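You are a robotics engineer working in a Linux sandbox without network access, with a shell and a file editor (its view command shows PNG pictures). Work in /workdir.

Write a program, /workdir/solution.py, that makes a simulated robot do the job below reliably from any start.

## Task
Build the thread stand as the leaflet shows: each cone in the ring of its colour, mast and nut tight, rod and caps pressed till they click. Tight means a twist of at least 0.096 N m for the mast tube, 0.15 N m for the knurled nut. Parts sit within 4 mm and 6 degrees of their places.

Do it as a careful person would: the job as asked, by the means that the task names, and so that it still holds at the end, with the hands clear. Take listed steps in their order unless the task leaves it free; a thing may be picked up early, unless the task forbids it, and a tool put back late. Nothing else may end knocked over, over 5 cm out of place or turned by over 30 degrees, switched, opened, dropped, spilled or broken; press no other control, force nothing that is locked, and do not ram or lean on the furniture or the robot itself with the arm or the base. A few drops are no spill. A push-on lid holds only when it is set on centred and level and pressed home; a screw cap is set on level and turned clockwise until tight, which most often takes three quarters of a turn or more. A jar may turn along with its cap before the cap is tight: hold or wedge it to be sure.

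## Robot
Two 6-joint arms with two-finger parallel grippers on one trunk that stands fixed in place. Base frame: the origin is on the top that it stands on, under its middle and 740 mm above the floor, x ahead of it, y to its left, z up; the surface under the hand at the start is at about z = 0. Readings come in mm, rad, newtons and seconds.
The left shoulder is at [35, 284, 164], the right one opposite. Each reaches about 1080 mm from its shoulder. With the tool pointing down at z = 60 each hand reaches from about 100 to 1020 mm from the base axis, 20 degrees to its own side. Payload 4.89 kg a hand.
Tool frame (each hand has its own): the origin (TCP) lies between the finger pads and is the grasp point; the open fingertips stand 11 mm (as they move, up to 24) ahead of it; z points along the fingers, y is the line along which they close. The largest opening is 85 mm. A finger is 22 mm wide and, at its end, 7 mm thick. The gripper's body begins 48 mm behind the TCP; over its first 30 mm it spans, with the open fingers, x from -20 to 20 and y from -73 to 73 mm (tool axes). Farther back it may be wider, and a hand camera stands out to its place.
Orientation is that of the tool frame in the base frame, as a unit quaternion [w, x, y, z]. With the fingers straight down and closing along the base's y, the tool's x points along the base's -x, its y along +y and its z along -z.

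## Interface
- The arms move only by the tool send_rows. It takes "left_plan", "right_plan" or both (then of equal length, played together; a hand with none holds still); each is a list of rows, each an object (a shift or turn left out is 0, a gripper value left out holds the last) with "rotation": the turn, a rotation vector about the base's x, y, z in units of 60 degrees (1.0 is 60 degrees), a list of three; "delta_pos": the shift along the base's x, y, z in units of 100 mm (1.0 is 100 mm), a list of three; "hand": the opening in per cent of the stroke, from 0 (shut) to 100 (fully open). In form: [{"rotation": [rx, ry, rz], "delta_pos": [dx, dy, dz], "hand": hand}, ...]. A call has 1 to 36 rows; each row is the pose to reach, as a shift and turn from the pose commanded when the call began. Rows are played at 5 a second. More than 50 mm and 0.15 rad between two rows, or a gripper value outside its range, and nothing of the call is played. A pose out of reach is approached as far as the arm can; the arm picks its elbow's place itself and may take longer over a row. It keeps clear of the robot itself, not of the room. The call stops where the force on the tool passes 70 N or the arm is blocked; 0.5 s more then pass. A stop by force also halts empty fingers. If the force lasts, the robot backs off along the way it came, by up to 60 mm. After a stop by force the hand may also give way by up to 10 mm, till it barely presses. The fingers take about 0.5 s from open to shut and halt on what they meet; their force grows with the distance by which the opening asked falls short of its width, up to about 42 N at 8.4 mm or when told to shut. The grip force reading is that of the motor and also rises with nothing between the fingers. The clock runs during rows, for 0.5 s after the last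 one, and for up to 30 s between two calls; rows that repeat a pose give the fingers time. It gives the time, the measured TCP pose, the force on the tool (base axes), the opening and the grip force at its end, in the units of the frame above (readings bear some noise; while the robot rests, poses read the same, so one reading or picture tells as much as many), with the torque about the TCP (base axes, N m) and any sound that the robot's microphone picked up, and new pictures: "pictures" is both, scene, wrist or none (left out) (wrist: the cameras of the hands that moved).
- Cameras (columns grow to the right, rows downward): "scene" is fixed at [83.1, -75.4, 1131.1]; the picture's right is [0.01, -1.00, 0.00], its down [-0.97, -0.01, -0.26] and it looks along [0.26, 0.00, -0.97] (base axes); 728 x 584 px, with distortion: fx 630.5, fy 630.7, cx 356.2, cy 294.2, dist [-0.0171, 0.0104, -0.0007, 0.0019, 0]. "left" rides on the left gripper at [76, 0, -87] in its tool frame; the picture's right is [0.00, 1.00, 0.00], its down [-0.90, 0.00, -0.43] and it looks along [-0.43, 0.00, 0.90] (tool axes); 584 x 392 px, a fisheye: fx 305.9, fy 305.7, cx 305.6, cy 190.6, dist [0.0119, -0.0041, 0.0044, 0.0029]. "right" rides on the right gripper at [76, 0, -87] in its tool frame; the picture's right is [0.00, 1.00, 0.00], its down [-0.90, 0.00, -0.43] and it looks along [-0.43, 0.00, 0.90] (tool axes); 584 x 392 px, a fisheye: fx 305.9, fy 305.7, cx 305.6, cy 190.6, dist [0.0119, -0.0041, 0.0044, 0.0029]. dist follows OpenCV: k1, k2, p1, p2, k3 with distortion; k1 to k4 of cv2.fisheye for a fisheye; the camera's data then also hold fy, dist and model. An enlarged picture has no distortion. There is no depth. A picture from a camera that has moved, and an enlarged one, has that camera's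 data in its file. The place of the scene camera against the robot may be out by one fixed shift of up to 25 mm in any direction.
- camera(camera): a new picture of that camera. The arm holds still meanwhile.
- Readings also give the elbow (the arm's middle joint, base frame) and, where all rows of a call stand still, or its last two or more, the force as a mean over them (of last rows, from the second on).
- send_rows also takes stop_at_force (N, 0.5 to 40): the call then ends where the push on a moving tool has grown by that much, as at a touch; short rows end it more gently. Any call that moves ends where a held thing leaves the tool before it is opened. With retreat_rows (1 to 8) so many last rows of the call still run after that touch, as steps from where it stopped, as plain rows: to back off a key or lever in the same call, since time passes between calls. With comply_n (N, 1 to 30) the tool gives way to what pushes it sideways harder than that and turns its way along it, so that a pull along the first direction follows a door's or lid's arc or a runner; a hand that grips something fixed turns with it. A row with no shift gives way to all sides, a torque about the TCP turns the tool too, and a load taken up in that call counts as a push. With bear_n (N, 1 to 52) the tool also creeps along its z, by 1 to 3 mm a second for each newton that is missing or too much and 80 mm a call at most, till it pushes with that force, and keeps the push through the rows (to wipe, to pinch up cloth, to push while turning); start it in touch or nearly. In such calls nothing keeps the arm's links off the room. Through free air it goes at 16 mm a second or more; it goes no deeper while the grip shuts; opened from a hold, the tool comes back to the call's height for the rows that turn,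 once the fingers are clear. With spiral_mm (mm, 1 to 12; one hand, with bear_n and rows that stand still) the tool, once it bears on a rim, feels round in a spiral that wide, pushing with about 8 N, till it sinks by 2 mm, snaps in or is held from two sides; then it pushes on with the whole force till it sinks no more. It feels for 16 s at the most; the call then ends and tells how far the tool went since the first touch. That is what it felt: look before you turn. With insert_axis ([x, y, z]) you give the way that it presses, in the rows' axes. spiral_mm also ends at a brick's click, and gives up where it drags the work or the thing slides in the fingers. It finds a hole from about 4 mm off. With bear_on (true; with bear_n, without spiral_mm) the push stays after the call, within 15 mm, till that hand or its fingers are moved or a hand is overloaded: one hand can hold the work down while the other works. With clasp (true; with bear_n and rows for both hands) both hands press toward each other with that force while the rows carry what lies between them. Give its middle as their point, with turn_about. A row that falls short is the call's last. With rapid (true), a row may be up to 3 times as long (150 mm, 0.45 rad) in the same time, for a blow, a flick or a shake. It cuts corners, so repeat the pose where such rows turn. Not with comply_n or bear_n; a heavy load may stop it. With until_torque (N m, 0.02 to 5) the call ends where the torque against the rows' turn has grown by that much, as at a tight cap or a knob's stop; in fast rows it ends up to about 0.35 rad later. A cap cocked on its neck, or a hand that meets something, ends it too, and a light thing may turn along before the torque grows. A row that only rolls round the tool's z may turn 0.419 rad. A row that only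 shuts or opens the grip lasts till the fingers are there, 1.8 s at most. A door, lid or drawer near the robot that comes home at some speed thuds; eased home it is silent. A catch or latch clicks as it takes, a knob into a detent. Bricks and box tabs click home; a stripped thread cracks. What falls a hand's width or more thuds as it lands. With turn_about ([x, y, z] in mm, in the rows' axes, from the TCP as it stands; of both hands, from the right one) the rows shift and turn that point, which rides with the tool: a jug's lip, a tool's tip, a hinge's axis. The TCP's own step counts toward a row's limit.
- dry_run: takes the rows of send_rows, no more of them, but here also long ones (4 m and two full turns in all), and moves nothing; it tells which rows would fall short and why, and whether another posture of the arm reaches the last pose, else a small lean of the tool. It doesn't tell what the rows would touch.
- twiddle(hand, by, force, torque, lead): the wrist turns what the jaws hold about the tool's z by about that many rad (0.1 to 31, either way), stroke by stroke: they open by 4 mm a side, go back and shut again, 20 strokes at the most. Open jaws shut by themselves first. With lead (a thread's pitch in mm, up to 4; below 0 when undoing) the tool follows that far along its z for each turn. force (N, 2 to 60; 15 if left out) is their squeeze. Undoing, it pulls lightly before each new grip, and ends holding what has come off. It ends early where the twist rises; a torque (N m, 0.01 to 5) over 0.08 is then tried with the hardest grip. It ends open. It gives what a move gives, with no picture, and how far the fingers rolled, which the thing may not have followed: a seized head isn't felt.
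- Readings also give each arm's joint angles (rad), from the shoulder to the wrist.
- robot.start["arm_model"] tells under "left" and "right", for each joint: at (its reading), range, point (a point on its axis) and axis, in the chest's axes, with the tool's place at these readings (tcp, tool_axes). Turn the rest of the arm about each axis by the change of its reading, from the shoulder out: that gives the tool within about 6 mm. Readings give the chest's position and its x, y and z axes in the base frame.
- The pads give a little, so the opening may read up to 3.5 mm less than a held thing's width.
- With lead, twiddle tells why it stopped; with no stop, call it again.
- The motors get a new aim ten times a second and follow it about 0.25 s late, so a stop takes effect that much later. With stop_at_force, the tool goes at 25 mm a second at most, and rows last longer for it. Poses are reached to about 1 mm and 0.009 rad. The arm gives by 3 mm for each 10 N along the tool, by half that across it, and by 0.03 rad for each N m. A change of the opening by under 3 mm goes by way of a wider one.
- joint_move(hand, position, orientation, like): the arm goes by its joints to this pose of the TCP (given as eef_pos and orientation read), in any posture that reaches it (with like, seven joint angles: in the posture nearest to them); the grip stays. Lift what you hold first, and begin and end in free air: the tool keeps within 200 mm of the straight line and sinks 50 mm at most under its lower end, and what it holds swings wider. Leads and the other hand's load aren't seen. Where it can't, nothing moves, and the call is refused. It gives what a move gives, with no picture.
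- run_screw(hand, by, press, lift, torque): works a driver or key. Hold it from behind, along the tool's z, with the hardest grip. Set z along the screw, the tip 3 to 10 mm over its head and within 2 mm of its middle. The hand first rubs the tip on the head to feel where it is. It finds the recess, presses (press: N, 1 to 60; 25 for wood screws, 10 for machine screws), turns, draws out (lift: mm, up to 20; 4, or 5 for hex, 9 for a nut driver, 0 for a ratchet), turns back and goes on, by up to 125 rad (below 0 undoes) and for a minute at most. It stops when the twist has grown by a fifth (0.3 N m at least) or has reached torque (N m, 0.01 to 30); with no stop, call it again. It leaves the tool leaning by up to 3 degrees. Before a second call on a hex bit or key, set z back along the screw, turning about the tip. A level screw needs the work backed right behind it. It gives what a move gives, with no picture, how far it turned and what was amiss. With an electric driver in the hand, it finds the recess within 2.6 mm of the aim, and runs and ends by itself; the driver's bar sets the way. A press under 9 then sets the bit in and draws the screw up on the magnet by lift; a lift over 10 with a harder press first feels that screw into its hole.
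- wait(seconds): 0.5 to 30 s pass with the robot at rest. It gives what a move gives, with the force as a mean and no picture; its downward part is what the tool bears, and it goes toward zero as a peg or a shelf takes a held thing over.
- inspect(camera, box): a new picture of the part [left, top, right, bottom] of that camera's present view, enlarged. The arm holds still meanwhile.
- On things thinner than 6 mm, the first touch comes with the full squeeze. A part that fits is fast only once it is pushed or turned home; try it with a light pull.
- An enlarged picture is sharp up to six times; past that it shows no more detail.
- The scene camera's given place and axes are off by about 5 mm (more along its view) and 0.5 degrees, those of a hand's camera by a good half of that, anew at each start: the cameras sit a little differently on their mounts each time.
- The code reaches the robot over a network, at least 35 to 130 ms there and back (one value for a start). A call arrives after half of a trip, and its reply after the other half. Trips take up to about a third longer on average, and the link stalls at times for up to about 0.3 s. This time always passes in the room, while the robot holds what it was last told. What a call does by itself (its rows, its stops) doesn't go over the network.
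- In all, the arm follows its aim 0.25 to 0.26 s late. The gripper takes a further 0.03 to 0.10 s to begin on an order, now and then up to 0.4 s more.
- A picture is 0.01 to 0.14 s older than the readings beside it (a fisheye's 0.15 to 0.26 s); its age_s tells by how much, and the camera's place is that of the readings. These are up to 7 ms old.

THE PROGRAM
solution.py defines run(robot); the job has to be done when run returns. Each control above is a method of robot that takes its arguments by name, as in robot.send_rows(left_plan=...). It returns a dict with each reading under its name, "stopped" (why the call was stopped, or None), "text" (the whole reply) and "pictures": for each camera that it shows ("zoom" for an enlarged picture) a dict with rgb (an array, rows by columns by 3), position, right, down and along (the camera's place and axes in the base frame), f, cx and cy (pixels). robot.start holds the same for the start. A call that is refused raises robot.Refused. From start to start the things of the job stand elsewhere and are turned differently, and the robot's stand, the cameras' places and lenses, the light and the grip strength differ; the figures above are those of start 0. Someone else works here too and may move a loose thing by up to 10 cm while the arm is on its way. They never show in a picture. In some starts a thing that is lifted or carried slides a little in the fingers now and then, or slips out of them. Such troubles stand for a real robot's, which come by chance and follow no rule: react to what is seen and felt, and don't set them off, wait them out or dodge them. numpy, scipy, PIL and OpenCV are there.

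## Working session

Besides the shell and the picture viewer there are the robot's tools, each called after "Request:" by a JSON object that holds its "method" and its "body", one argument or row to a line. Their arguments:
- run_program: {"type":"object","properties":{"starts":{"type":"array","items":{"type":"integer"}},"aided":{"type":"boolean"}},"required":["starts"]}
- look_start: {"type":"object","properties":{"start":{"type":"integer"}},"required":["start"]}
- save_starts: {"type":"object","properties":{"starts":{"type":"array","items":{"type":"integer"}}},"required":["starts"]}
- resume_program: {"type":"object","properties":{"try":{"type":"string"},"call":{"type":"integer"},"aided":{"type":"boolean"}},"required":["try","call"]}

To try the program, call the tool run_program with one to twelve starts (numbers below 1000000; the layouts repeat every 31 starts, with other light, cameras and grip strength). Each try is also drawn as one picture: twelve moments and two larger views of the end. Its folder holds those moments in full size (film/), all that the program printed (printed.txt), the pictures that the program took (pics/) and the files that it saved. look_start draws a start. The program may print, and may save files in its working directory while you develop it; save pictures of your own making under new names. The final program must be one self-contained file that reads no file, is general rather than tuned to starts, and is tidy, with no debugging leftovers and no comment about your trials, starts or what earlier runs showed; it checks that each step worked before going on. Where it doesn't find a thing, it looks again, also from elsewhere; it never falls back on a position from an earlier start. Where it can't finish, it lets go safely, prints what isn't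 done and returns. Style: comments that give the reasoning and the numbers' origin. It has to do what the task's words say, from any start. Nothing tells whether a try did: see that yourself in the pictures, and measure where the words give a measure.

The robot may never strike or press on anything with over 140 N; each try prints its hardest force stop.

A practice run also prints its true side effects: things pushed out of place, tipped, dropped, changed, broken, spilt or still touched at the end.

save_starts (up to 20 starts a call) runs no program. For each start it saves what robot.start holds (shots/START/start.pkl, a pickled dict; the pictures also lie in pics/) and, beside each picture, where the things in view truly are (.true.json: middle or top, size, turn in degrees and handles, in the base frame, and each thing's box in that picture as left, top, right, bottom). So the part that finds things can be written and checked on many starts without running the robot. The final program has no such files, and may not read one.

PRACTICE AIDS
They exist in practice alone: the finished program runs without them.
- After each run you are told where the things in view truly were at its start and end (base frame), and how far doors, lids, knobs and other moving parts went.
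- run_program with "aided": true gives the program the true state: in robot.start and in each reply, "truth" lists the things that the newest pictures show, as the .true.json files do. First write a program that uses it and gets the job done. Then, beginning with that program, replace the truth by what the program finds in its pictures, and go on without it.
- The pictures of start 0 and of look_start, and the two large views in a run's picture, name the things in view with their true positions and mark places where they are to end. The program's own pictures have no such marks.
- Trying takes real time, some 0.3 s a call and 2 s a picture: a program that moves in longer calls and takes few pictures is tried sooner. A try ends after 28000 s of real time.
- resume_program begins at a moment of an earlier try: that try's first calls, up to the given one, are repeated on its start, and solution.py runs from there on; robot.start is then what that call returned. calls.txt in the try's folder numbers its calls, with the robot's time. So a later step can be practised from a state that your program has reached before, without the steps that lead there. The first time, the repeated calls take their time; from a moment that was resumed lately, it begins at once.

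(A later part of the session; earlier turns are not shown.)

```bash
cd /workdir; cat dev/p/p7a_scout.py dev/p/p7b_handler.py
```

```text
# ---------------------------------------------------------- keeping track of things

SURE = 0.65  # shadows and the leaflet's drawings reach merits of about 0.6


class Scout(Cell):
    """Finds bench, base and loose parts, and finds them again when they have moved."""

    def __init__(self, robot):
        super().__init__(robot)
        self.lost_at = None  # where a part was last seen or felt that is now missing

    def look_round(self):
        """Find the bench and the cones; returns the pictures, each with the hand that took it.

        While nothing is known, each hand only rises, draws in and rolls; its arm does not swing.
        """
        views = []
        for rolls in ((-1.5, 1.5), (2.9, 0.0)):
            for hand in self.hands:
                heading, lift, elbow, _, _, roll = hand.joints
                reach = min(UPPER_ARM * np.sin(lift) + FOREARM * np.sin(lift + elbow), 320)
                lift = np.arcsin((reach - FOREARM * np.sin(1.2)) / UPPER_ARM)
                poses = arm_links(hand.side, np.array([[heading, lift, 1.2 - lift, 1.2, np.pi / 2, turn]
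                                                       for turn in (roll, *rolls)]))[0]
                for via, pose in zip(poses, poses[1:]):
                    hand.play(as_rows(joint_path(hand.side, [hand.aim, via, pose]), ROW_SHIFT))
                    views.append((hand, hand.picture()))
            self.bench = find_bench([view for _, view in views])
            if self.bench:
                for _, view in views:
                    self.take_in(view, CONES.values())
                return views
        raise Trouble('the trays are not to be seen')

    def survey(self, first_views):
        """Calibrate both cameras, place the bench again with that knowledge, and find all loose parts."""
        self.use(self.right)
        self.use(self.left)
        for hand, view in first_views:
            view.correct(hand.correction)
        self.bench.middle = (find_bench([view for _, view in first_views]) or self.bench).middle
        self.search(set(ORDER))

    def use(self, hand):
        """Get the other arm out of the way; before its first use, calibrate this hand's camera."""
        self.give_way(hand)
        if hand.calibrated:
            return
        # The mount is out by some mm and tenths of a degree. Views of the base from
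        # four sides agree only under the true mount.
        self.find_stand(hand)
        rings = carry(self.stand.pose, RINGS).reshape(-1, 3)
        views = [self.look_at(hand, rings, 35, distance, slant, hand.side * bearing) for distance, slant, bearing in
                 ((370, 0.55, 0.4), (300, 0.1, -0.4), (370, 0.55, -1.3), (370, 0.4, -2.4))]
        solids = [solid for part in self.parts for solid in part.solids]
        pose, borne_out = fit_base(views, self.stand.pose, solids, 14, calibrate=hand)
        if borne_out < 0.75:
            hand.correction = np.zeros(6)
            raise Trouble(f'the {hand.name} pictures of the base disagree')
        hand.calibrated, self.stand.pose, self.stand.colours = True, pose, ring_colours(views[1], pose)

    def screens(self, hand):
        """What may hide the base from a hand's camera."""
        return self.obstacles() + (Part(hand.held, hand.pose @ hand.hold).solids if hand.held else [])

    def find_stand(self, hand):
        """Look for the base round where it was, or between the trays: from above, then from the sides."""
        around = self.stand.pose if self.stand else frame(self.bench.middle - [40, 0, 0])
        for slant, bearing, reach in ((0.0, None, 130), (0.35, -1.5 * hand.side, 200), (0.35, 0.0, 260)):
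            view = self.look_at(hand, around[:3, 3] + 110 * circle(16) + UP * 20, reach, 500, slant, bearing)
            seeds = around @ frame(axes=about(2, np.arange(-np.pi / 4, np.pi / 4, 0.04)))
            for pose in sweep(BASE, view, seeds, reach)[:5]:
                known, self.bench.stand = self.stand, self.stand or Stand(pose)
                self.stand.pose = pose
                if self.measure_stand(hand, view):
                    self.match_colours(view)
                    return
                self.stand.pose, self.bench.stand = around, known
        raise Trouble('the base is not to be seen')

    def match_colours(self, view):
        """The base's outline repeats every quarter turn; the colours tell which spindle is which."""
        if self.stand.colours:
            seen = np.array(ring_colours(view, self.stand.pose))
            quarters = max(range(4), key=lambda k: (np.roll(seen, -k) == self.stand.colours).sum())
            self.stand.pose = self.stand.pose @ frame(axes=about(2, quarters * np.pi / 2))

    def measure_stand(self, hand, view):
        """Correct the base's pose by a picture; False if it is not within some mm of where it was."""
        pose, borne_out = fit_base([view], self.stand.pose, self.screens(hand), 6)
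        if borne_out > 0.7:
            self.stand.pose = pose
        return borne_out > 0.7

    def still_loose(self, kind):
        return ORDER.count(kind) - [entry[0] for entry in self.stand.on_pins].count(kind)

    def missing(self, kind):
        return sum(part.kind is kind and part.merit >= SURE for part in self.parts) < self.still_loose(kind)

    def take_in(self, view, kinds=None, fallen=(), last_seen=None):
        """Bring the list of loose parts up to date with a picture; returns those that it shows."""
        kinds = kinds or [kind for kind in dict.fromkeys(ORDER) if self.still_loose(kind)]
        fixed = self.bench.furniture() + (self.stand.uprights() if self.stand else [])
        shown = [find_kind(kind, view, self.bench, fixed, *(True, last_seen) * (kind in fallen)) for kind in kinds]
        shown = distinct([part for part in sum(shown, []) if not (self.stand and self.stand.claims(part))])

        def outdated(part):
            in_sight = support(part.kind, view, part.pose, self.obstacles(without=part))[1]
            return part.kind in kinds and in_sight > 0.85 and view.scale(part.middle) > 1

        self.parts = distinct(shown + [part for part in self.parts if not outdated(part)])
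        return shown

    def search(self, kinds, fallen=()):
        """Picture the table piece by piece until no part of these kinds is missing.

        A piece that stays hidden gets three tries, the second with the far hand.
        """
        cells = level_grid(self.bench.middle[:2], (400, 720), 40, 10).reshape(-1, 3)
        covered = self.bench.furniture() + PEDESTALS[1] + PEDESTALS[-1]
        cells = cells[self.bench.holds(cells, 15) & (gap(cells[:, None], np.zeros(1), covered) > 10)]
        near = norm(cells[:, None] - cells) < 185
        centre, spread = (self.bench.middle, 700) if self.lost_at is None else (self.lost_at, 120)
        likely, tries = np.exp(-norm((cells - centre)[:, :2]) / spread), np.zeros(len(cells))
        hand = max(self.hands, key=lambda hand: norm(hand.aim[:3, 3] - self.park_pose(hand)[:3, 3]))
        while any(map(self.missing, kinds)) and (tries < 3).any():
            sides = np.where(cells[:, 1] > self.bench.middle[1] / 2, 1, -1) * np.where(tries == 1, -1, 1)
            weights = likely * (tries < 3) * 0.1 ** tries * np.where(sides == hand.side, 1, 0.25)
            patch = near[np.argmax(near @ weights)] & (tries < 3)
            hand = self.left if (weights * sides)[patch].sum() > 0 else self.right
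            tries[patch] += 1
            self.arrangement = ARRANGEMENTS[int(tries[patch].min() == 2)]
            try:
                self.use(hand)
                view = self.look_at(hand, cells[patch], 70, 520, 0.1 + 0.15 * (tries[patch].min() - 1))
            except Trouble:
                continue
            shown = self.take_in(view, fallen=fallen)
            tries[view.sees(cells[:, None] + 22 * circle(4)).all(1) & ~hidden_by(self.obstacles(), view.eye, cells)] = 3
            for part in shown:
                if part.kind in fallen and part.merit < SURE and part in self.parts and self.missing(part.kind):
                    with contextlib.suppress(Trouble):
                        self.look_again(hand, part)
        self.lost_at = None

    def choose(self, kind):
        """The loose part of a kind to take next: the one nearest to the base."""
        if self.lost_at is not None or not any(part.kind is kind for part in self.parts):
            self.search([kind], fallen=[kind])
        parts = [part for part in self.parts if part.kind is kind]
        if not parts:
            raise Trouble(f'no {kind.name} is to be seen')
        costs = [norm(part.middle - self.stand.pose[:3, 3]) / 30 - 30 * part.merit for part in parts]
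        return parts[np.argmin(costs + self.variety(len(parts)))]

    def look_again(self, hand, part):
        """A close look at a part and its neighbours: the part as it lies now, and the picture."""
        slant = 0.4 * part.pose[2, 2] if part.kind in (MAST, ROD) else 0.0  # seen end on, they are mere dots
        view = self.look_at(hand, part.points, max(100 - part.kind.sprawl, 50), 250 + part.kind.height / 2, slant)
        self.parts.remove(part)
        found = [other for other in self.take_in(view, None, [part.kind], part.pose) if other.kind is part.kind]
        if not found:
            self.lost_at = part.middle
            raise Trouble(f'the {part.kind.name} is no longer where it was')
        part = min(found, key=lambda other: norm(other.middle - part.middle))
        return self.replace(part), view

    def replace(self, part):
        """Enter a part in the list in place of whatever was thought to lie there."""
        self.parts = [other for other in self.parts if len(distinct([part, other])) == 2] + [part]
        return part

    def pin_down(self, part, views):
        """A part's height and tilt from two pictures taken from different sides."""
        starts = [part.pose]
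        if part.pose[2, 2] > 0.85:
            upright = turned_about(part.pose, part.middle, swing(part.pose[:3, 2], UP))
            starts = [upright, part.pose, *turned_about(upright, part.middle, rotation(0.3 * circle(6)))]
        doubt, solids = (3, 3, 3, 0.05, 0.05, 0.1), self.obstacles(without=part)
        found = best_fit(part.kind, views, starts, doubt, solids)
        if part.kind is NUT and found.pose[2, 2] > 0.85:  # on its head it shows all the same edges, and its boss too
            flipped = found.pose @ frame(20 * UP, about(0, np.pi))
            found = max(found, best_fit(NUT, views, [flipped], doubt, solids), key=lambda option: option.merit)
        if found.merit < 0.55:
            self.lost_at = part.middle
            raise Trouble(f'the {part.kind.name} has moved between two pictures')
        if part.kind.height < 50 and found.pose[2, 2] > np.cos(0.07):  # any edge here would tilt it by more
            found = Part(part.kind, turned_about(found.pose, found.middle, swing(found.pose[:3, 2], UP)), found.merit)
        return self.replace(found)

    def measure_hold(self, hand):
        """Find the held part's pose in the fingers; it may have slid, or pivoted between them."""
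        kind = hand.held

        def look(margin, slides, pivots):
            view = hand.picture(with_margin(carry(hand.pose @ hand.hold, kind.sparse), margin))
            tool, pinch = hand.pose_in(view), UP * (fingertip(hand.opening) - 6)
            moves = np.array(list(itertools.product(slides, slides, np.unique(np.outer(pivots, (-1, 1))))))
            starts = [tool @ shifted(turned_about(hand.hold, pinch, about(1, pivot)), (x, 0, z))
                      for x, z, pivot in moves[np.argsort(norm(moves * [1, 1, 40]))]]
            # Pointing away from the camera, a part would show so few edges that any picture bears them out.
            shown = [edges.lengths @ view.sees(edges.points) for edges in (kind.edges(view, pose) for pose in starts)]
            starts = [pose for pose, length in zip(starts, shown) if length >= 0.6 * shown[0]]
            found = best_fit(kind, [view], starts, (1.5, 1.5, 1.5, 0.04, 0.04, 0.1))
            if found.merit > 0.6:
                hand.hold = np.linalg.inv(tool) @ found.pose
            return found.merit

        if look(10, [0], (0, 0.03)) < (0.79 if kind.colour else 0.74):
            look(40, (0, -5, 5, -10, 10), (0, 0.1, 0.25, 0.5, 0.8, 1.1, 1.4))
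            if look(10, [0], (0, 0.03)) < 0.6:
                raise Trouble(f'the {kind.name} is not to be made out in the fingers')


# ------------------------------------------------------ picking up and setting down

# The part's width between the fingers, and how low on the part they reach. The
# first grip leaves the part free to go on its pin; a second one, round the
# foot, serves to turn a part that has fallen on its head, or to pull one clear.
Grip = namedtuple('Grip', 'width lowest')
GRIPS = {MAST: [Grip(18.3, 125)], PAD: [Grip(55.3, 1.8)], HOLDER: [Grip(39, 15), Grip(41, -6)],
         **{cone: [Grip(46.5, 60), Grip(54, 15)] for cone in CONES.values()}, CAP: [Grip(17.5, 5), Grip(35.5, -9)],
         ROD: [Grip(5.7, 99)], GUIDE: [Grip(26, 3)], NUT: [Grip(26.2, 4.5), Grip(26.2, -16)]}
LET_GO = 12.0  # how far the fingers open to let go

Grasp = namedtuple('Grasp', 'cost hand pose approach width opening direct makeshift')
Seating = namedtuple('Seating', 'cost place hover')
Resting = namedtuple('Resting', 'cost pose')


def tool_on(grip, yaws, lean=0.0, depth=11.0):
    """Tool poses in the part's frame, leaning off its axis (camera upward if positive).

    The axis crosses the fingers, 11 mm to either side, at `depth` behind their tips.
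    """
    axes = about(2, yaws) @ about(1, lean) @ FINGERS_DOWN
    height = grip.lowest + depth * abs(np.cos(lean)) + 11 * abs(np.sin(lean))
    return frame(UP * height - axes[..., 2] * (fingertip(grip.width) - depth), axes)


def meets_palm(kind, tool, width):
    """Whether the part would meet more of the gripper than its fingers."""
    balls = hand_balls(width)
    balls = balls[balls[:, 2] < -30]
    return gap(carry(tool[None], balls[:, :3]), balls[:, 3], Part(kind, frame()).solids)[0] < 0


def release_height(kind, tools):
    """The spindle's tip must not reach the palm, so pads and holders slide down the last bit by themselves."""
    return np.maximum(tools[..., 2, 3], SPINDLE_TOP - PALM + 5 if kind in (PAD, HOLDER) else -np.inf)


class Handler(Scout):
    """Plans grasps from which a part can be put in place, and carries them out."""

    def __init__(self, robot):
        super().__init__(robot)
        self.barred = []  # (hand, berth of the other, pose) that the robot has refused in the present step

    def least_room(self, hand, stages, opening, solids):
        """For each of several ways, given as poses stage by stage, the room at its narrowest stage."""
        least = np.full(len(stages[0]), np.inf)
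        for poses in stages:
            open_ = least > 0
            if open_.any():
                least[open_] = np.minimum(least[open_], self.room(hand, poses[open_], opening, solids))
< truncated lines 269-284 >
...t = 4 if kind is GUIDE else 24
        spun = frame(axes=about(2, np.arange(count) * 2 * np.pi / count)) @ np.linalg.inv(hold)
        home = np.concatenate([self.stand.at(place, SEATS[kind].home) @ spun for place in places])
        above = shifted(home, UP * (self.stand.top() + 20 - SEATS[kind].home))
        home[:, 2, 3] = release_height(kind, home)
        # Hovering 45 mm aside, the camera sees the pin past the part.
        hover = shifted(above, -45 * unit((home[:, :3, 0] + home[:, :3, 2]) * [1, 1, 0]))
        room = self.least_room(hand, [home, (2 * home + above) / 3, above, hover], width + LET_GO, solids)
        cost = 0.5 * self.effort(hand, hover) + self.strain(hand, home) + 2 * np.maximum(12 - room, 0)
        cost = np.where(room > 1.5, cost, np.inf)
        best = np.argmin(cost)
        return Seating(cost[best], places[best // count], hover[best]) if cost[best] < np.inf else None

    def free_spots(self, part):
        """Level places with room all round, near a part and easy to reach."""
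        cells = level_grid(self.bench.middle[:2], (300, 510), 30, 0).reshape(-1, 3)
        cells[:, 2] = self.bench.level(cells)
        solids = self.obstacles(without=part) + [self.stand.plate()]
        room = gap(cells[:, None] + 8 * UP, np.array([part.kind.sprawl]), solids, 80.0)
        from_arms = norm(np.abs(cells[:, :2]) - SHOULDER[:2])
        cost = norm(cells - part.middle) / 12 + np.abs(from_arms - 400) / 6 - room
        usable = self.bench.holds(cells, part.kind.sprawl + 30) & (room > 20) & (from_arms > 280)
        order = [i for i in np.argsort(cost) if usable[i] and self.bench.even(cells[i], part.kind.radius + 10)]
        return cells[order[:40:4]]

    def plan_resting(self, hand, kind, hold, width, spots, things):
        """The best pose for setting a part, held so, down on one of the spots.

        It should stand, or lean so little that it rocks upright; failing that it is laid flat.
        From a makeshift grip it is put down as it was found.
        """
        upright, solids = np.linalg.inv(hold), things + self.parked(hand.other)
        lean, hinge = angle_between(upright[:3, 2], -UP), unit(np.cross(upright[:3, 2], -UP))
        tilts = np.unique(np.maximum(lean - np.array([1.15, 0.9, 0.6]), 0))
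        tilts = [] if kind in (MAST, ROD) else [tilt for tilt in tilts if tilt < 0.45 or kind.height < 50]
        ways = [(tilt, frame(axes=rotation(tilt * hinge)) @ upright) for tilt in tilts + [np.pi / 2] * int(lean > 0.7)]
        if hand.held and hand.makeshift is not None:
            ways = [(0.0, frame(axes=hand.makeshift))]
        for tilt, tool in ways:
            points = carry(tool @ hold, kind.points)
            bottom = min(points[:, 2].min(), lowest(tool[None], width)[0] - 1)
            if points[:, 2].min() - bottom > 13 or not len(spots):
                continue
            spun = frame(axes=about(2, np.arange(16) * np.pi / 8)) @ shifted(tool, -np.r_[points.mean(0)[:2], bottom])
            poses = np.concatenate([shifted(spun, spot) for spot in spots])
            room = self.least_room(hand, [poses, shifted(poses, -60 * poses[:, :3, 2]), shifted(poses, 70 * UP),
                                          shifted(poses, 140 * UP)], width + LET_GO, solids)
            cost = (0.5 * self.effort(hand, poses) + self.strain(hand, poses) + 0.1 * np.arange(len(poses))
                    + np.where(room > 5, np.maximum(25 - room, 0), np.inf))
            if cost.min() < np.inf:
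                return Resting(60 * tilt, poses[np.argmin(cost)])
        return None

    def sequel(self, hand, kind, hold, width, for_pin, spots, things):
        """What a grip is good for: its extra cost, and whether the part can go straight to its pin."""
        if for_pin and self.plan_seating(hand, kind, hold, width, things):
            return 0.0, True
        resting = self.plan_resting(hand, kind, hold, width, spots, things)
        return resting.cost if resting else np.inf, False

    def rate_grasps(self, hand, kind, poses, width, opening, solids):
        """Costs of grasp poses, endless where there is no room, and the poses from which they are approached."""
        # The approach begins above all loose parts; mast and rod have to leave their blocks straight upward.
        back = np.minimum((OVER_ALL + 12 - lowest(poses, opening)) / poses[:, 2, 2], -60)[:, None] * poses[:, :3, 2]
        stages = [shifted(poses, share * back) for share in (0, 0.15, 0.35, 0.6, 1)]
        lifted = [shifted(poses, 45 * UP)] if kind in (MAST, ROD) else []
        room = self.least_room(hand, stages + lifted, opening, solids)
        if room.max() < 2.5:
            return np.full(len(poses), np.inf), stages[-1]
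        ground = np.min([self.room(hand, poses, spread, self.bench.surfaces())
                         for spread in (width, min(opening + 5, WIDEST))], 0)
        cost = (0.4 * self.effort(hand, stages[-1]) + self.strain(hand, poses) + 2 * np.maximum(12 - room, 0)
                + 8 * np.maximum(0.5 - ground, 0) + 30 * np.abs(poses[:, 2, 1]))
        return np.where((room > 2.5) & (ground > -1.5), cost, np.inf), stages[-1]

    def plan_makeshift(self, part, hands):
        """Any grip at all on a part that has got into a corner, only to carry it into the open; or None."""
        kind, points, options, best = part.kind, carry(part.pose, part.kind.points), [], None
        solids = {hand: self.obstacles() + self.parked(hand.other) for hand in hands if not part.in_block}
        turns = about(2, np.arange(24) * np.pi / 12)
        for height in np.linspace(0, kind.height, int(kind.height / 30) + 3)[1:-1]:
            centre = carry(part.pose, UP * height)[0]
            bands = [local[np.abs(local[:, 0]) < 12, 1] for local in (points - centre) @ turns]  # between the fingers
            least = min(map(np.ptp, bands))
            options += [(1.5 * (np.ptp(band) - least) + abs(height - kind.height / 2) / 2, np.ptp(band), turn,
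                         centre + turn[:, 1] * (band.min() + band.max()) / 2)
                        for band, turn in zip(bands, turns) if np.ptp(band) < min(2 * least, 70)]
        leans, rolls, depths = np.array(list(itertools.product(
            np.arange(-3, 4) * 0.28, np.arange(-2, 3) * 0.25, (2, 6, 11)))).T
        options.sort(key=lambda option: option[0])
        for (fixed_cost, width, turn, between), hand in itertools.product(options, solids):
            if best and fixed_cost > best.cost - 25:
                break
            axes, opening = turn @ about(0, rolls) @ about(1, leans) @ FINGERS_DOWN, width + 13
            poses = frame(between - axes[..., 2] * (fingertip(width) - depths)[:, None], axes)
            cost, approaches = self.rate_grasps(hand, kind, poses, width, opening, solids[hand])
            cost += fixed_cost + 2 * (11 - depths)
            i = np.argmin(cost)
            if cost[i] < (best.cost if best else np.inf):
                best = Grasp(cost[i], hand, poses[i], approaches[i], width, opening, False, True)
        return best

    def plan_grasp(self, part, hands, for_pin):
        """The best grasp of a loose part, or None. If it is not direct, the part has to be set down again."""
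        kind, best = part.kind, None
        count = 4 if kind is GUIDE else 16 if kind is HOLDER else 24
        yaws = np.arange(count) * 2 * np.pi / count
        on_one_rib = 8 * (kind is HOLDER) * (np.arange(count) % 2 == 0)
        spots, things = self.free_spots(part), self.obstacles(without=part)
        solids = {hand: things + self.parked(hand.other) for hand in hands}
        leans = (np.arange(-3, 4) if kind is GUIDE else np.r_[-6, -3:10]) * np.pi / 12
        options = sorted((35 * abs(lean) + 20 * number + (11 - depth) + 2.5 * (9 - play), number, lean, depth, play)
                         for number in range(len(GRIPS[kind])) for lean in leans for play in (9, 4)
                         for depth in ((11, 5) if lean else (11,)) if number or lean < 1.6)
        sequels = {}
        for (fixed_cost, number, lean, depth, play), hand in itertools.product(options, hands):
            if best and fixed_cost > best.cost:
                break
            grip = GRIPS[kind][number]
            opening, tools = grip.width + 2 * play + 2, tool_on(grip, yaws, lean, depth)
            steep = (part.pose @ tools)[:, 2, 2] < -0.55
            if not steep.any() or (grip.lowest < 0 and lean < 1.6) or meets_palm(kind, tools[0], grip.width):
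                continue
            poses = part.pose @ tools[steep]
            cost, approaches = self.rate_grasps(hand, kind, poses, grip.width, opening, solids[hand])
            cost += fixed_cost + on_one_rib[steep]
            i = np.argmin(cost)
            if cost[i] >= (best.cost if best else np.inf):
                continue
            if (hand, number, lean) not in sequels:
                # The nut is turned by the wrist, so it has to be held squarely.
                fit_for_pin = for_pin and not number and lean > -0.6 and not (kind is NUT and lean)
                sequels[hand, number, lean] = self.sequel(hand, kind, np.linalg.inv(poses[i]) @ part.pose, grip.width,
                                                          fit_for_pin, spots, things)
            extra, direct = sequels[hand, number, lean]
            extra += 50 * (for_pin and not direct)
            if cost[i] + extra < (best.cost if best else np.inf):
                best = Grasp(cost[i] + extra, hand, poses[i], approaches[i], grip.width, opening, direct, False)
        return best

    def plan_any(self, part, for_pin):
        return (self.arranged(self.plan_grasp, part, self.hands, for_pin)
                or self.arranged(self.plan_makeshift, part, self.hands))

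    def close_on(self, hand, part, pose, width, makeshift=False):
        """Go in gently from the approach pose and shut the fingers."""
        if hand.line(pose, step=5, stop_at_force=8):
            if norm(hand.pose[:3, 3] - pose[:3, 3]) > 3:
                raise Trouble(f'the fingers met something on their way to the {part.kind.name}')
            hand.shift(3 * UP)  # they touched the ground
        # The tips advance as they shut, so empty fingers must not shut all the way this near to the ground.
        least = 0.4 * width if makeshift else max(width - 5, width / 2)
        for opening in (max(least - 2, 0), 0):
            hand.set_opening(opening)
            if not least < hand.opening < min(width + 5, 1.5 * width):
                shut_at = hand.opening
                hand.set_opening(min(max(width, shut_at) + LET_GO, WIDEST))
                raise Trouble(f'the fingers shut to {shut_at:.0f} mm, not on the {part.kind.name}')
        hold = np.linalg.inv(hand.pose) @ part.pose
        if not makeshift:  # the fingers centre the part and bring its axis into their middle plane
            hold = frame(hold[:3, 3] * [1, 0, 1], swing(hold[:3, 2], unit(hold[:3, 2] * [1, 0, 1])) @ hold[:3, :3])
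        hand.hold, hand.makeshift = hold, pose[:3, :3] if makeshift else None
        hand.held, hand.width = part.kind, hand.opening

    def take(self, hand, part, for_pin):
        """Look at a part twice, grip it and lift it; returns whether it can go straight to its pin."""
        self.use(hand)
        part, view = self.look_again(hand, part)
        for attempt in range(8):
            grasp = self.plan_grasp(part, [hand], for_pin) or self.plan_makeshift(part, [hand])
            if grasp is None:
                break
            self.travel(hand, grasp.approach, grasp.opening)
            if attempt == 0:
                part = self.pin_down(part, [view, hand.picture(with_margin(part.points, 15))])
            elif hand.may_play(blend(hand.aim, grasp.pose, np.linspace(0.15, 1.02, 7))):
                self.close_on(hand, part, grasp.pose, grasp.width, grasp.makeshift)
                self.parts.remove(part)
                if self.rise(hand, 45):
                    raise Trouble(f'the {part.kind.name} does not come up')
                return grasp.direct
            else:
                self.barred.append((hand, self.arrangement.berth, grasp.pose))
        raise Trouble(f'the {hand.name} hand cannot get at the {part.kind.name}')

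    def let_go(self, hand):
        """Open the fingers and draw them back along their own length."""
        hand.held = None
        hand.set_opening(min(hand.width + LET_GO, WIDEST))
        hand.shift(-50 * hand.aim[:3, 2], step=25)

    def replan(self, plan, hand, *arguments):
        """Plan for the held part; the other arm changes its berth only if it has to."""
        arguments = hand, hand.held, hand.hold, hand.width, *arguments
        result = plan(*arguments) or self.arranged(plan, *arguments)
        self.give_way(hand)
        return result

    def set_down(self, hand):
        kind = hand.held
        if hand.makeshift is None:
            with contextlib.suppress(Trouble):  # the last measure will do: the part is lowered to a light touch
                self.measure_hold(hand)
        if not hand.held:
            raise Trouble(f'the {kind.name} slipped out of the fingers')
        spots = self.free_spots(Part(kind, hand.pose @ hand.hold))
        resting = self.replan(self.plan_resting, hand, spots, self.obstacles())
        if resting is None:
            raise Trouble(f'there is no room to set the {kind.name} down')
        self.travel(hand, shifted(resting.pose, (OVER_ALL + 10) * UP))
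        if hand.line(shifted(resting.pose, -UP), step=5, stop_at_force=5) and hand.pose[2, 3] > resting.pose[2, 3] + 5:
            raise Trouble(f'the {kind.name} met something on its way down')
        part = Part(kind, hand.pose @ hand.hold, 0.7)
        self.let_go(hand)
        self.parts.append(part)

    def set_aside(self, part):
        """Move a part to a free spot; False if no hand can get at it."""
        grasp = not part.in_block and self.plan_any(part, False)
        if grasp:
            self.take(grasp.hand, part, False)
            self.set_down(grasp.hand)
        return bool(grasp)

    def fetch(self, kind):
        """Return a hand that holds a part of the kind ready for its pin, setting it down in between if need be."""
        for _ in range(5):
            part = self.choose(kind)
            grasp = self.plan_any(part, True)
            if grasp is None:
                neighbours = sorted(self.parts, key=lambda other: other.distance(part.points))[1:4]
                if not any(self.set_aside(other) for other in neighbours if other.distance(part.points) < 90):
                    self.parts.remove(part)  # to be found afresh, in case it was seen wrongly
                    raise Trouble(f'no hand can get at the {kind.name}')
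            elif self.take(grasp.hand, part, True):
                return grasp.hand
            else:
                self.set_down(grasp.hand)
        raise Trouble(f'the {kind.name} does not come to lie so that it can be fitted')
```

```bash
cd /workdir; cat dev/p/p8_builder.py
```

```text
# ------------------------------------------------------------------- the assembly

# Pitch, the most turns it can take, and the twist to ask for. The task wants 0.096
# and 0.15 N m; the mast gets more than the nut, whose twist it has to bear.
Thread = namedtuple('Thread', 'pitch turns twist')
THREADS = {MAST: Thread(1.25, 6, 0.22), NUT: Thread(1.0, 10, 0.19)}
SQUARE = 0.06  # a part that leans less than this in the fingers can be turned by the wrist


class Builder(Handler):
    """Puts the parts on the stand, one after the other."""

    def __init__(self, robot):
        super().__init__(robot)
        self.under_way = None  # (hand, kind, place) of a part that may be on its pin but is not yet checked
        self.fast = False  # whether that part has clicked or come tight
        self.to_do = list(ORDER)

    def askew(self, axes):
        """The turn that brings the eyelets of a guide with these axes over the spindles."""
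        return wrap(turn_of(self.stand.pose[:3, :3] @ axes.T)[2], GUIDE.period)

    def line_up(self, hand):
        """Measure part and pin from close by. Returns the place, and the tool pose that sets the foot on the pin."""
        kind, just_seen = hand.held, False
        for _ in range(4):
            seating = self.replan(self.plan_seating, hand, self.obstacles())
            if seating is None:
                raise Trouble(f'the {kind.name} cannot be fitted as it is held')
            self.travel(hand, seating.hover)
            self.measure_hold(hand)
            top = self.stand.at(seating.place, SEATS[kind].pin)[:3, 3]
            view = hand.picture(with_margin(np.vstack([*carry(self.stand.pose, RINGS), top]), 12))
            if not (self.measure_stand(hand, view) or just_seen):
                # If it is found where it was, it only does not show past the held part.
                before = self.stand.pose
                self.find_stand(hand)
                just_seen = norm(self.stand.pose[:3, 3] - before[:3, 3]) < 3
                continue
            held = (hand.aim @ hand.hold)[:3, :3]
            turn = swing(held[:, 2], UP)
            if kind is NUT and hand.hold[2, 2] < -np.cos(SQUARE):  # it is about the tool's axis that it will be turned
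                turn = swing(-hand.aim[:3, 2], UP)
            if kind is GUIDE:  # it ends up about 2 degrees farther anticlockwise once the nut is tight
                turn = about(2, self.askew(turn @ held) - 0.03) @ turn
            if norm(turn_of(turn)) < 0.1:
                top, tool = self.measure_pin(hand, seating.place), frame(axes=turn) @ hand.aim
                return seating.place, shifted(tool, top - (tool @ hand.hold)[:3, 3])
        raise Trouble(f'the {kind.name} and its pin do not come into line')

    def measure_pin(self, hand, place):
        """The top of the pin for the held part, from an enlarged picture of that end if it shows."""
        kind = hand.held
        top = self.stand.at(place, SEATS[kind].pin)
        if kind is MAST or kind in CONES.values():  # the stud is level with the rings; a cone's mouth is wide
            return top[:3, 3]
        shape = {ROD: MAST, GUIDE: ROD, NUT: ROD}.get(kind, SPINDLE_TIP)
        prior = top if shape is SPINDLE_TIP else self.stand.at(place, SEATS[shape].home)
        view = hand.picture(with_margin(top[None, :3, 3] - 8 * UP, 22))
        screens = self.screens(hand)
        pose = fit(shape, [view], prior, (2.5, 1.5, 1, 0.6), prior, (1, 1, 0.4, 0.005, 0.005, 0.01), solids=screens)
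        return (pose @ np.linalg.inv(prior) @ top if support(shape, view, pose, screens)[0] > 0.6 else top)[:3, 3]

    def touch(self, hand, tool):
        """Come down lightly from just above a pose; returns the shift from that pose at the touch."""
        seat = SEATS[hand.held]
        hand.line(shifted(tool, 6 * UP), step=20)
        hand.rest()
        hand.line(shifted(tool, -min(seat.pin - seat.touch + 4, 12) * UP), step=3, stop_at_force=4)
        return hand.pose[:3, 3] - tool[:3, 3]

    def peck(self, hand, tool, tries):
        """Feel for the pin with light touches; a sideways rub would push or tip the loose base.

        The hole catches within about 1.1 mm. Each miss makes the places round it less likely.
        """
        seat = SEATS[hand.held]
        offsets = level_grid((0, 0), (4, 4), 0.25, 0).reshape(-1, 3)
        belief = (1 + (norm(offsets) / 1.5) ** 2) ** -2

        def catches(misses):
            return np.exp(-(norm(misses[..., :2]) / 1.1) ** 4)

        if hand.held in (MAST, ROD, NUT):
            # A touch beside the hole first tells the exact height. The camera sees the part obliquely,
            # so each mm that it has misjudged goes with 0.7 mm along the tool's x.
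            error = self.touch(hand, shifted(tool, 4.5 * tool[:3, 1]))[2]
            if error < -6.5:
                return False
            tool = shifted(tool, error * (UP + 0.7 * tool[:3, 0] * [1, 1, 0]))
            hand.shift(5 * UP)
        for _ in range(tries):
            offset = offsets[np.argmax(catches(offsets[:, None] - offsets) @ belief)]
            offset = offset + self.touch(hand, shifted(tool, offset))
            if -offset[2] > min(5, (seat.pin - seat.touch) / 2):
                return True
            belief *= 1 - 0.85 * catches(offsets - offset)
            sideways = hand.force * [1, 1, 0]
            if norm(sideways) > 2.5:  # the pin's bevel has caught the hole's edge, and shows the way
                belief += 3 * belief.max() * catches(offsets - offset - 0.5 * unit(sideways))
            hand.shift(5 * UP)
        return False

    def feed(self, hand):
        """Get the held part started on its pin."""
        kind = hand.held
        for tries in (4, 10, 16):
            place, tool = self.line_up(hand)
            above = shifted(tool, UP * (hand.aim[2, 3] - tool[2, 3]))
            hand.line(above, step=25)
            self.under_way, self.fast, hand.sounds = (hand, kind, place), False, []
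            self.stand.on_pins.append((kind, place))
            if self.peck(hand, tool, tries):
                return
            hand.line(above, step=25)
            self.forget()
        raise Trouble(f'the {kind.name} does not go on its pin')

    def forget(self):
        self.stand.on_pins.remove(self.under_way[1:])
        self.under_way = None

    def lower(self, hand):
        """Take the part down its pin until it meets its seat, or as far as the hand can go."""
        kind = hand.held
        way = self.stand.pose[2, 3] + SEATS[kind].touch - (hand.aim @ hand.hold)[2, 3]
        goal = shifted(hand.aim, UP * min(way, 0))
        goal[2, 3] = release_height(kind, goal)
        for force in (5, 8, 12):
            touched = hand.line(goal if kind in (PAD, HOLDER) else shifted(goal, -6 * UP), step=4, stop_at_force=force)
            if hand.pose[2, 3] < goal[2, 3] + 3.5 or kind in THREADS:
                break
        else:
            raise Trouble(f'the {kind.name} sticks {hand.pose[2, 3] - goal[2, 3]:.0f} mm short of its seat')
        if kind in (PAD, HOLDER, GUIDE):  # two stop short of their seat, and the third may slide up in the fingers
            touched = touched or self.measure_stand(hand, hand.picture())
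        if not (touched or self.clicked(hand)):
            raise Trouble(f'the {kind.name} went down beside its pin')

    def press(self, hand):
        """Push, at about 2 N for each mm, until the click or up to 30 N, and let go.

        The push is eased but never undone: the least pull would pop the part off again.
        """
        for push in (5, 4, 4, 4):
            hand.shift(-push * UP, step=2)
            if self.clicked(hand) or hand.force[2] > 24:
                break
        hand.shift(UP * max(hand.pose[2, 3] - 2 - hand.aim[2, 3], 0))
        self.let_go(hand)
        return self.clicked(hand)

    @staticmethod
    def clicked(hand):
        return [sound for sound in ['pop'] + hand.sounds if sound in ('snap', 'click', 'pop')][-1] != 'pop'

    def screw(self, hand):
        """Turn the held part until it is tight; False if it is not held squarely enough, or never comes tight."""
        kind, hold = hand.held, hand.hold
        if hold[2, 2] > -np.cos(SQUARE) or abs(carry(hold, UP * GRIPS[kind][0].lowest)[0, 0]) > 3.5:
            return False
        thread, hand.held = THREADS[kind], None
        for _ in range(thread.turns // 2):
            reply = hand.twiddle(by=4 * np.pi, force=25, torque=thread.twist, lead=thread.pitch)
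            if 'torque asked' in (reply['stopped'] or ''):
                return True
        return False

    def secure(self, hand):
        """Bring the held part, which is on its pin, home, and let go of it."""
        kind = hand.held
        self.lower(hand)
        if kind in (CAP, ROD):
            self.fast = self.press(hand)
        else:
            self.fast = kind not in THREADS or self.screw(hand)
            self.let_go(hand)

    def inspect_seat(self, hand, kind, place):
        """The part as it sits on its pin; None if pictures from three sides do not show it there."""
        seat, bearing = SEATS[kind], None
        play = 2.0 if kind in CONES.values() else 0.5
        spins = sorted(np.arange(-5, 6) * 0.14, key=abs) if kind is GUIDE else [0.0]
        for _ in range(3):
            rings = carry(self.stand.pose, RINGS)
            view = self.look_at(hand, self.stand.part(kind, place).points, 15, 240, 0.4, bearing, rings)
            if not self.measure_stand(hand, view):
                self.find_stand(hand)
            starts = [self.stand.at(place, height) @ frame(axes=about(2, spin))
                      for height in np.arange(seat.home, seat.pin, 6) for spin in spins]
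            found = best_fit(kind, [view], starts, (play, play, 3, 0.025, 0.025, 0.1),
                             self.obstacles(without=(kind, place)), good=0.75)
            if found.merit > 0.55:
                return found
            bearing = np.arctan2(view.axes[1, 2], view.axes[0, 2]) + 2.1
        return None

    def grip_on_pin(self, hand, part):
        grip = GRIPS[part.kind][0]
        count, opening = 4 if part.kind is GUIDE else 16, grip.width + 16
        upright = turned_about(part.pose, carry(part.pose, UP * grip.lowest)[0], swing(part.pose[:3, 2], UP))
        poses = upright @ tool_on(grip, np.arange(count) * 2 * np.pi / count)
        above = shifted(poses, 60 * UP)
        room = self.least_room(hand, [poses, above], opening, self.obstacles() + self.parked(hand.other))
        best = np.argmin(self.effort(hand, poses) + self.strain(hand, poses) + 5 * np.maximum(8 - room, 0))
        self.travel(hand, above[best], opening)
        self.close_on(hand, part, poses[best], grip.width)

    def add(self, kind):
        """One attempt at a step, from wherever the last one left off."""
        if self.under_way is None:
            hand = next((hand for hand in self.hands if hand.held), None)
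            start_afresh = self.setbacks % 2 == 0 and kind not in (MAST, ROD)
            if hand and (hand.held is not kind or hand.makeshift is not None or start_afresh):
                self.set_down(hand)
            if not (hand and hand.held):
                self.make_room(kind)
                hand = self.fetch(kind)
            self.feed(hand)
            self.secure(hand)
        hand, _, place = self.under_way
        for again in (True, False):
            part = self.inspect_seat(hand, kind, place)
            if part is None:
                self.lost_at = self.stand.at(place, 0)[:3, 3]
                self.forget()
                raise Trouble(f'the {kind.name} is not on its pin')
            # A pad or holder that hangs on its spindle is taken home by the cone.
            too_high = part.pose[2, 3] - self.stand.at(place, SEATS[kind].home)[2, 3]
            if kind in (PAD, HOLDER) or (too_high < 3 and (self.fast or kind is GUIDE or kind in CONES.values())):
                return
            if again:
                self.grip_on_pin(hand, part)
                self.secure(hand)
        raise Trouble(f'the {kind.name} is not home')

    def in_the_way(self, part):
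        """Whether a loose part lies over the rings, or stands where an arm's heel has to pass."""
        on_base = (np.abs(carry(np.linalg.inv(self.stand.pose), part.points)[:, :2]) < 80).all(1).any()
        headings = np.arange(-1.1, 1.2, 0.05)
        return on_base or any(self.heel_gaps(hand, headings, part.solids).min() < 0 for hand in self.hands)

    def make_room(self, kind):
        """Set aside what is in the way; after some setbacks, try without."""
        for _ in range(4 * (self.setbacks < 4)):
            others = [part for part in self.parts if part.kind is not kind]
            if not any(self.set_aside(part) for part in others if self.in_the_way(part)):
                break

    def recover(self):
        """After a setback, bring the hands up into free air."""
        for hand in self.hands:
            if hand.slipped_at is not None:
                self.lost_at, hand.slipped_at = hand.slipped_at, None
                hand.set_opening(min(hand.width + LET_GO, WIDEST))
            if self.under_way and hand.held:
                rise = self.stand.top() + 20 - hand.foot[2]
                if hand.shift(rise * UP, step=5, stop_at_force=7):  # it is fast on its pin
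                    self.let_go(hand)
                else:
                    self.forget()
            self.rise(hand)

    def persist(self, step, *arguments):
        self.barred = []
        for self.setbacks in range(9):
            try:
                if self.setbacks:
                    self.recover()
                return step(*arguments)
            except Trouble as trouble:
                print(f'setback: {trouble}')
        raise Trouble('nine attempts failed')

    def next_kind(self):
        """The leaflet's order. It leaves the cones free: those in the way go first, lying ones last."""
        cones = [part for part in self.parts if part.kind in CONES.values() and part.kind in self.to_do]
        if self.to_do[0] in CONES.values() and cones:
            return max(cones, key=lambda part: round(part.pose[2, 2]) + self.in_the_way(part)).kind
        return self.to_do[0]

    def align_guide(self, hand):
        """The nut may have dragged the guide round and clamped it askew.

        Undoing the nut would unscrew the mast. Instead the rod, with guide and nut
        on it, is drawn out of its click (at about 8 N), turned and pressed home again.
        """
        for _ in range(4):
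            guide = self.inspect_seat(hand, GUIDE, Stand.CENTRE)
            if guide is None:
                break
            askew = self.askew(guide.pose[:3, :3])
            if abs(askew) < np.radians(5) and self.fast:  # 6 degrees are allowed; a picture tells it to 0.5
                return
            self.grip_on_pin(hand, self.stand.part(NUT, Stand.CENTRE))
            try:
                for _ in range(6 * self.fast):
                    hand.sounds = []
                    hand.shift(2 * UP)
                    hand.rest()
                    if 'pop' in hand.sounds:
                        self.fast = False
                        break
                if not self.fast:
                    hand.line(turned_about(hand.aim, hand.foot, about(2, askew)))
                    self.fast = self.press(hand)
            finally:
                if hand.held:
                    self.let_go(hand)
        raise Trouble('the guide is not fixed with its eyelets over the spindles')

    def build(self):
        self.persist(self.survey, self.persist(self.look_round))
        while self.to_do:
            kind = self.next_kind()
            self.persist(self.add, kind)
            (hand, _, _), self.under_way = self.under_way, None
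            self.to_do.remove(kind)
            print(f'{kind.name} is in place')
        self.persist(self.align_guide, hand)

    def withdraw(self):
        """Put down what is still held, at the last resort right where it is, and fold the arms away."""
        def unload(hand):
            self.recover()
            if hand.held and self.setbacks < 5:
                self.set_down(hand)
            elif hand.held:
                hand.shift(-hand.foot[2] * UP, step=5, stop_at_force=5)
                self.let_go(hand)

        steps = [(unload, hand) for hand in self.hands] + [(self.park, hand, OUTWARD) for hand in self.hands]
        for step, hand, *rest in steps:
            try:
                self.persist(step, hand, *rest)
            except Trouble as trouble:
                print(f'The {hand.name} hand could not withdraw: {trouble}.')


def run(robot):
    builder = Builder(robot)
    try:
        builder.build()
        print('The thread stand is built.')
    except Trouble as trouble:
        print(f'Stopped: {trouble}. Not in place:', ', '.join(kind.name for kind in builder.to_do) or 'guide')
    if builder.stand:
        builder.withdraw()
```

```bash
cd /workdir; awk -F'[][ ]' '$2>=445 && $2<=690' runs/026_start110/out.txt | grep -v ' line \| fit_base' | cut -c1-190 | head -70
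```

```text
[448 736s] close_on pad w55.1 off[-0.5, -1.4, 0.7] F[1.1, 0.3, 0.1] 
[453 740s] measure_hold m0.97 foot[3.7, -0.2, 24.6] d[-0.2, -0.2, -0.1] axis[-13.7, 2.8] 
[453 740s] RESULT pad ok 0
[454 740s] measure_hold m0.98 foot[3.7, -0.2, 24.7] d[0.0, -0.0, 0.1] axis[-13.7, 2.8] 
[461 752s] set_down pad[429, 371, 14] t0 m0.70 
[461 752s] plan_grasp rod right c3 lean1 open26 direct=True 
[467 761s] take_in holder[566, -165, 19] t0 m0.90; guide[450, -85, 13] t1 m0.81; rod[470, -193, 69] t2 m0.79 
[467 761s] plan_grasp rod right c1 lean2 open26 direct=True 
[471 765s] pin_down rod[469, -193, 67] t0 m0.87 d[-0.6, -0.3, -2.0] 
[471 765s] plan_grasp rod right c0 lean0 open26 direct=True 
[477 773s] close_on rod w5.0 off[2.1, -0.2, -0.5] F[-0.5, -0.4, 0.9] 
[482 777s] measure_hold m0.94 foot[2.8, 1.6, 122.7] d[0.3, 1.6, -0.5] axis[-0.6, -0.1] 
[484 779s] TEST DROP rod [480.4, -141.1, 136.4]
[490 784s] take_in cap[246, -207, 18] t1 m0.94; holder[565, -166, 19] t0 m0.92; cap[359, -385, 9] t1 m0.91; guide[448, -86, 13] t0 m0.91; holder[348, -47, 27] t0 m0.86; rod[473, -188, 69] t0
[490 784s] search missing [] 
[490 784s] plan_grasp rod right c2 lean0 open26 direct=True 
[494 791s] take_in holder[563, -166, 23] t1 m0.83; guide[449, -85, 13] t1 m0.81; rod[482, -183, 69] t3 m0.69 (cpu 4)
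[494 791s] plan_grasp rod right c1 lean3 open26 direct=True 
[499 800s] search missing [] 
[499 800s] plan_grasp rod right c2 lean3 open26 direct=True 
[504 806s] take_in holder[566, -165, 19] t0 m0.86; guide[449, -85, 13] t1 m0.82; rod[480, -183, 69] t3 m0.71 
[504 806s] plan_grasp rod right c3 lean3 open26 direct=True 
[509 814s] search missing [] 
[509 814s] plan_grasp rod right c7 lean3 open26 direct=True 
[513 818s] take_in holder[566, -166, 19] t0 m0.91; guide[450, -86, 14] t1 m0.85; rod[480, -191, 69] t3 m0.74 
[513 818s] plan_grasp rod right c1 lean3 open26 direct=True 
[518 826s] pin_down rod[483, -192, 66] t3 m0.61 d[2.9, -1.4, -3.1] 
[518 826s] plan_grasp rod right c1 lean3 open26 direct=True 
[526 836s] plan_grasp rod right c1 lean3 open26 direct=True 
[530 839s] take_in holder[566, -165, 19] t0 m0.92; guide[450, -85, 14] t1 m0.82 (cpu 5)
[534 848s] take_in holder[565, -165, 19] t0 m0.91; guide[447, -85, 14] t0 m0.90; holder[363, -274, 31] t0 m0.87; cap[246, -207, 18] t1 m0.86; cap[359, -384, 9] t0 m0.84; rod[529, -103, 10] t
[534 848s] search missing [] (cpu 7)
[534 848s] plan_grasp None 
[534 848s] plan_grasp None 
[534 848s] plan_grasp None 
[534 848s] plan_grasp None 
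[534 848s] plan_grasp None 
[534 848s] plan_grasp None 
[534 848s] plan_grasp None 
[534 848s] plan_grasp None 
[534 848s] plan_makeshift rod right c46 lean0 open26 direct=False MAKESHIFT (cpu 6)
[534 848s] plan_makeshift rod left c46 lean0 open26 direct=False MAKESHIFT (cpu 6)
[538 878s] take_in holder[565, -165, 19] t0 m0.93; guide[447, -86, 14] t0 m0.84; rod[529, -102, 6] t85 m0.78 
[538 878s] plan_grasp None 
[538 878s] plan_makeshift None 
[538 878s] plan_grasp None 
[538 878s] plan_grasp None 
[538 878s] plan_grasp None 
[538 878s] plan_grasp None 
[538 878s] plan_grasp None 
[538 878s] plan_grasp None 
[538 878s] plan_grasp None 
[538 878s] plan_grasp None 
[538 878s] plan_makeshift None (cpu 7)
[538 878s] plan_makeshift None (cpu 7)
[538 878s] plan_makeshift None (cpu 7)
[538 878s] plan_makeshift None (cpu 7)
[538 878s] plan_makeshift None (cpu 7)
[538 878s] plan_makeshift None (cpu 7)
[538 878s] plan_makeshift None (cpu 7)
[538 878s] plan_makeshift None (cpu 7)
[538 878s] plan_grasp holder right c7 lean0 open59 direct=False 
[543 912s] take_in holder[565, -165, 19] t0 m0.95 
[543 912s] plan_grasp holder right c8 lean0 open59 direct=False 
[547 918s] pin_down holder[565, -165, 22] t0 m0.95 d[-0.1, 0.0, 2.8] 
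[547 918s] plan_grasp holder right c6 lean0 open59 direct=False 
[553 927s] close_on holder w36.3 off[-0.1, 1.0, -0.6] F[0.0, 0.0, 0.1] 
[558 932s] measure_hold m0.95 foot[-1.7, 1.5, 38.0] d[-0.9, 1.5, 0.6] axis[0.3, -0.2] 
[565 944s] set_down holder[579, -348, 23] t0 m0.70 
[569 948s] take_in cap[247, -207, 18] t1 m0.93; cap[241, -297, 17] t1 m0.93; holder[348, -47, 27] t0 m0.89; guide[449, -86, 13] t1 m0.89; holder[362, -275, 27] t0 m0.89; holder[134, -288, 19
```

```bash
cd /workdir; grep -n 'setback\|TEST' runs/026_start96/out.txt | head -30; awk -F'[][ ]' '$2>=255 && $2<=495' runs/026_start96/out.txt | grep -v ' line \| fit_base' | cut -c1-170 | head -60
```

```text
27:[119 167s] TEST DROP mast [487.4, -213.3, 172.1]
106:[287 516s] TEST DROP rod [483.5, 45.0, 177.2]
127:setback: the fingers shut to 1 mm, not on the rod
143:setback: the left hand cannot get at the rod
186:setback: no hand can get at the rod
203:setback: the rod is no longer where it was
216:setback: the rod is no longer where it was
233:setback: the rod is no longer where it was
252:setback: the fingers shut to 4 mm, not on the rod
272:setback: the fingers shut to 0 mm, not on the rod
290:setback: the fingers shut to 3 mm, not on the rod
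295:setback: the red cone has moved between two pictures
306:[522 1173s] TEST DROP cone [445.4, 589.5, 189.9]
331:[579 1258s] TEST DROP pad [447.0, 606.3, 186.2]
354:[639 1334s] TEST DROP holder [480.1, -364.3, 174.5]
367:[670 1378s] TEST DROP holder [480.7, -363.2, 175.2]
380:[699 1423s] TEST DROP holder [490.9, -388.3, 178.0]
404:[758 1507s] TEST DROP nut [438.1, 348.7, 135.8]
417:[786 1547s] TEST DROP nut [450.1, 228.1, 167.8]
454:[870 1678s] TEST DROP cap [199.9, -214.0, 154.4]
467:[898 1714s] TEST DROP cap [289.0, -97.8, 207.4]
496:[956 1828s] TEST DROP cap [251.5, 2.2, 203.9]
509:[983 1869s] TEST DROP cap [336.6, 49.9, 173.1]
522:[1012 1910s] TEST DROP cap [357.4, 112.6, 188.4]
655:setback: the cap does not come to lie so that it can be fitted
720:setback: the right camera finds no viewpoint
733:setback: the right camera finds no viewpoint
[255 383s] close_on mast w18.7 off[-1.0, -0.8, 0.2] F[0.9, -3.1, 0.9] 
[257 430s] twiddle {'fingers rolled': 12.566, 'strokes': 6} z 169.1 M [0.01, -0.02, -0.02]
[258 485s] STOPPED twiddle the twist at the wrist rose to the torque asked for
[258 485s] twiddle {'fingers rolled': 11.938, 'strokes': 7} z 166.2 M [0.01, 0.01, 0.02]
[258 485s] screw True 
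[264 490s] inspect_seat mast[401, 144, 92] t0 m0.94 m0.94 d[-0.0, -0.0, -0.2] yaw0.8 
[264 490s] RESULT mast seated 0
[264 490s] plan_grasp rod right c3 lean1 open26 direct=True 
[269 496s] take_in holder[561, -133, 19] t0 m0.92; rod[468, -193, 69] t1 m0.85 
[269 496s] plan_grasp rod right c1 lean1 open26 direct=True 
[274 502s] pin_down rod[466, -193, 70] t1 m0.91 d[-1.4, -0.3, 0.6] 
[274 502s] plan_grasp rod right c0 lean1 open26 direct=True 
[280 509s] close_on rod w5.6 off[1.5, -0.0, 0.9] F[-1.1, -0.1, 0.4] 
[285 513s] measure_hold m0.80 foot[0.5, 1.9, 124.9] d[-0.5, 1.9, 0.3] axis[0.3, -0.5] 
[287 516s] HEARD thud Fz 0.5 0.4
[287 516s] TEST DROP rod [483.5, 45.0, 177.2]
[293 521s] take_in holder[441, -27, 27] t0 m0.96; holder[560, -133, 19] t0 m0.93; holder[308, -44, 27] t0 m0.91; cap[388, -299, 17] t1 m0.86; cap[244, -165, 17] t1 m0.86;
[293 521s] search missing [] (cpu 8)
[293 521s] plan_grasp None 
[293 521s] plan_grasp None 
[293 521s] plan_grasp None 
[293 521s] plan_grasp None 
[293 521s] plan_grasp None 
[293 521s] plan_grasp None 
[293 521s] plan_grasp None 
[293 521s] plan_grasp None 
[293 521s] plan_makeshift rod right c60 lean21 open25 direct=False MAKESHIFT (cpu 7)
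[293 521s] plan_makeshift rod right c60 lean21 open25 direct=False MAKESHIFT (cpu 7)
[293 521s] plan_makeshift rod right c60 lean21 open25 direct=False MAKESHIFT (cpu 6)
[297 554s] take_in rod[514, 86, 8] t88 m0.69 (cpu 6)
[297 554s] plan_grasp None 
[297 554s] plan_makeshift rod right c84 lean14 open22 direct=False MAKESHIFT 
[301 569s] pin_down rod[514, 86, 8] t88 m0.79 d[-0.3, -0.0, 0.6] 
[301 569s] plan_grasp None 
[301 569s] plan_makeshift rod right c77 lean14 open22 direct=False MAKESHIFT 
[309 585s] plan_grasp None 
[309 585s] plan_grasp None 
[309 585s] plan_grasp None 
[309 585s] plan_grasp None 
[309 585s] plan_grasp None 
[309 585s] plan_grasp None 
[309 585s] plan_grasp None 
[309 585s] plan_grasp None 
[309 585s] plan_makeshift rod left c79 lean14 open22 direct=False MAKESHIFT (cpu 6)
[309 585s] plan_makeshift rod right c77 lean14 open22 direct=False MAKESHIFT (cpu 6)
[309 585s] plan_makeshift rod right c78 lean14 open22 direct=False MAKESHIFT (cpu 6)
[309 585s] plan_makeshift rod left c78 lean14 open22 direct=False MAKESHIFT (cpu 6)
[315 622s] take_in rod[521, 85, 8] t89 m0.76; holder[442, -27, 30] t4 m0.75 (cpu 6)
[315 622s] plan_grasp None 
[315 622s] plan_makeshift None 
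[315 622s] plan_grasp None 
[315 622s] plan_grasp None 
[315 622s] plan_grasp None 
[315 622s] plan_grasp None 
[315 622s] plan_grasp None 
[315 622s] plan_grasp None 
[315 622s] plan_grasp None 
[315 622s] plan_grasp None 
[315 622s] plan_makeshift None 
[315 622s] plan_makeshift None 
```

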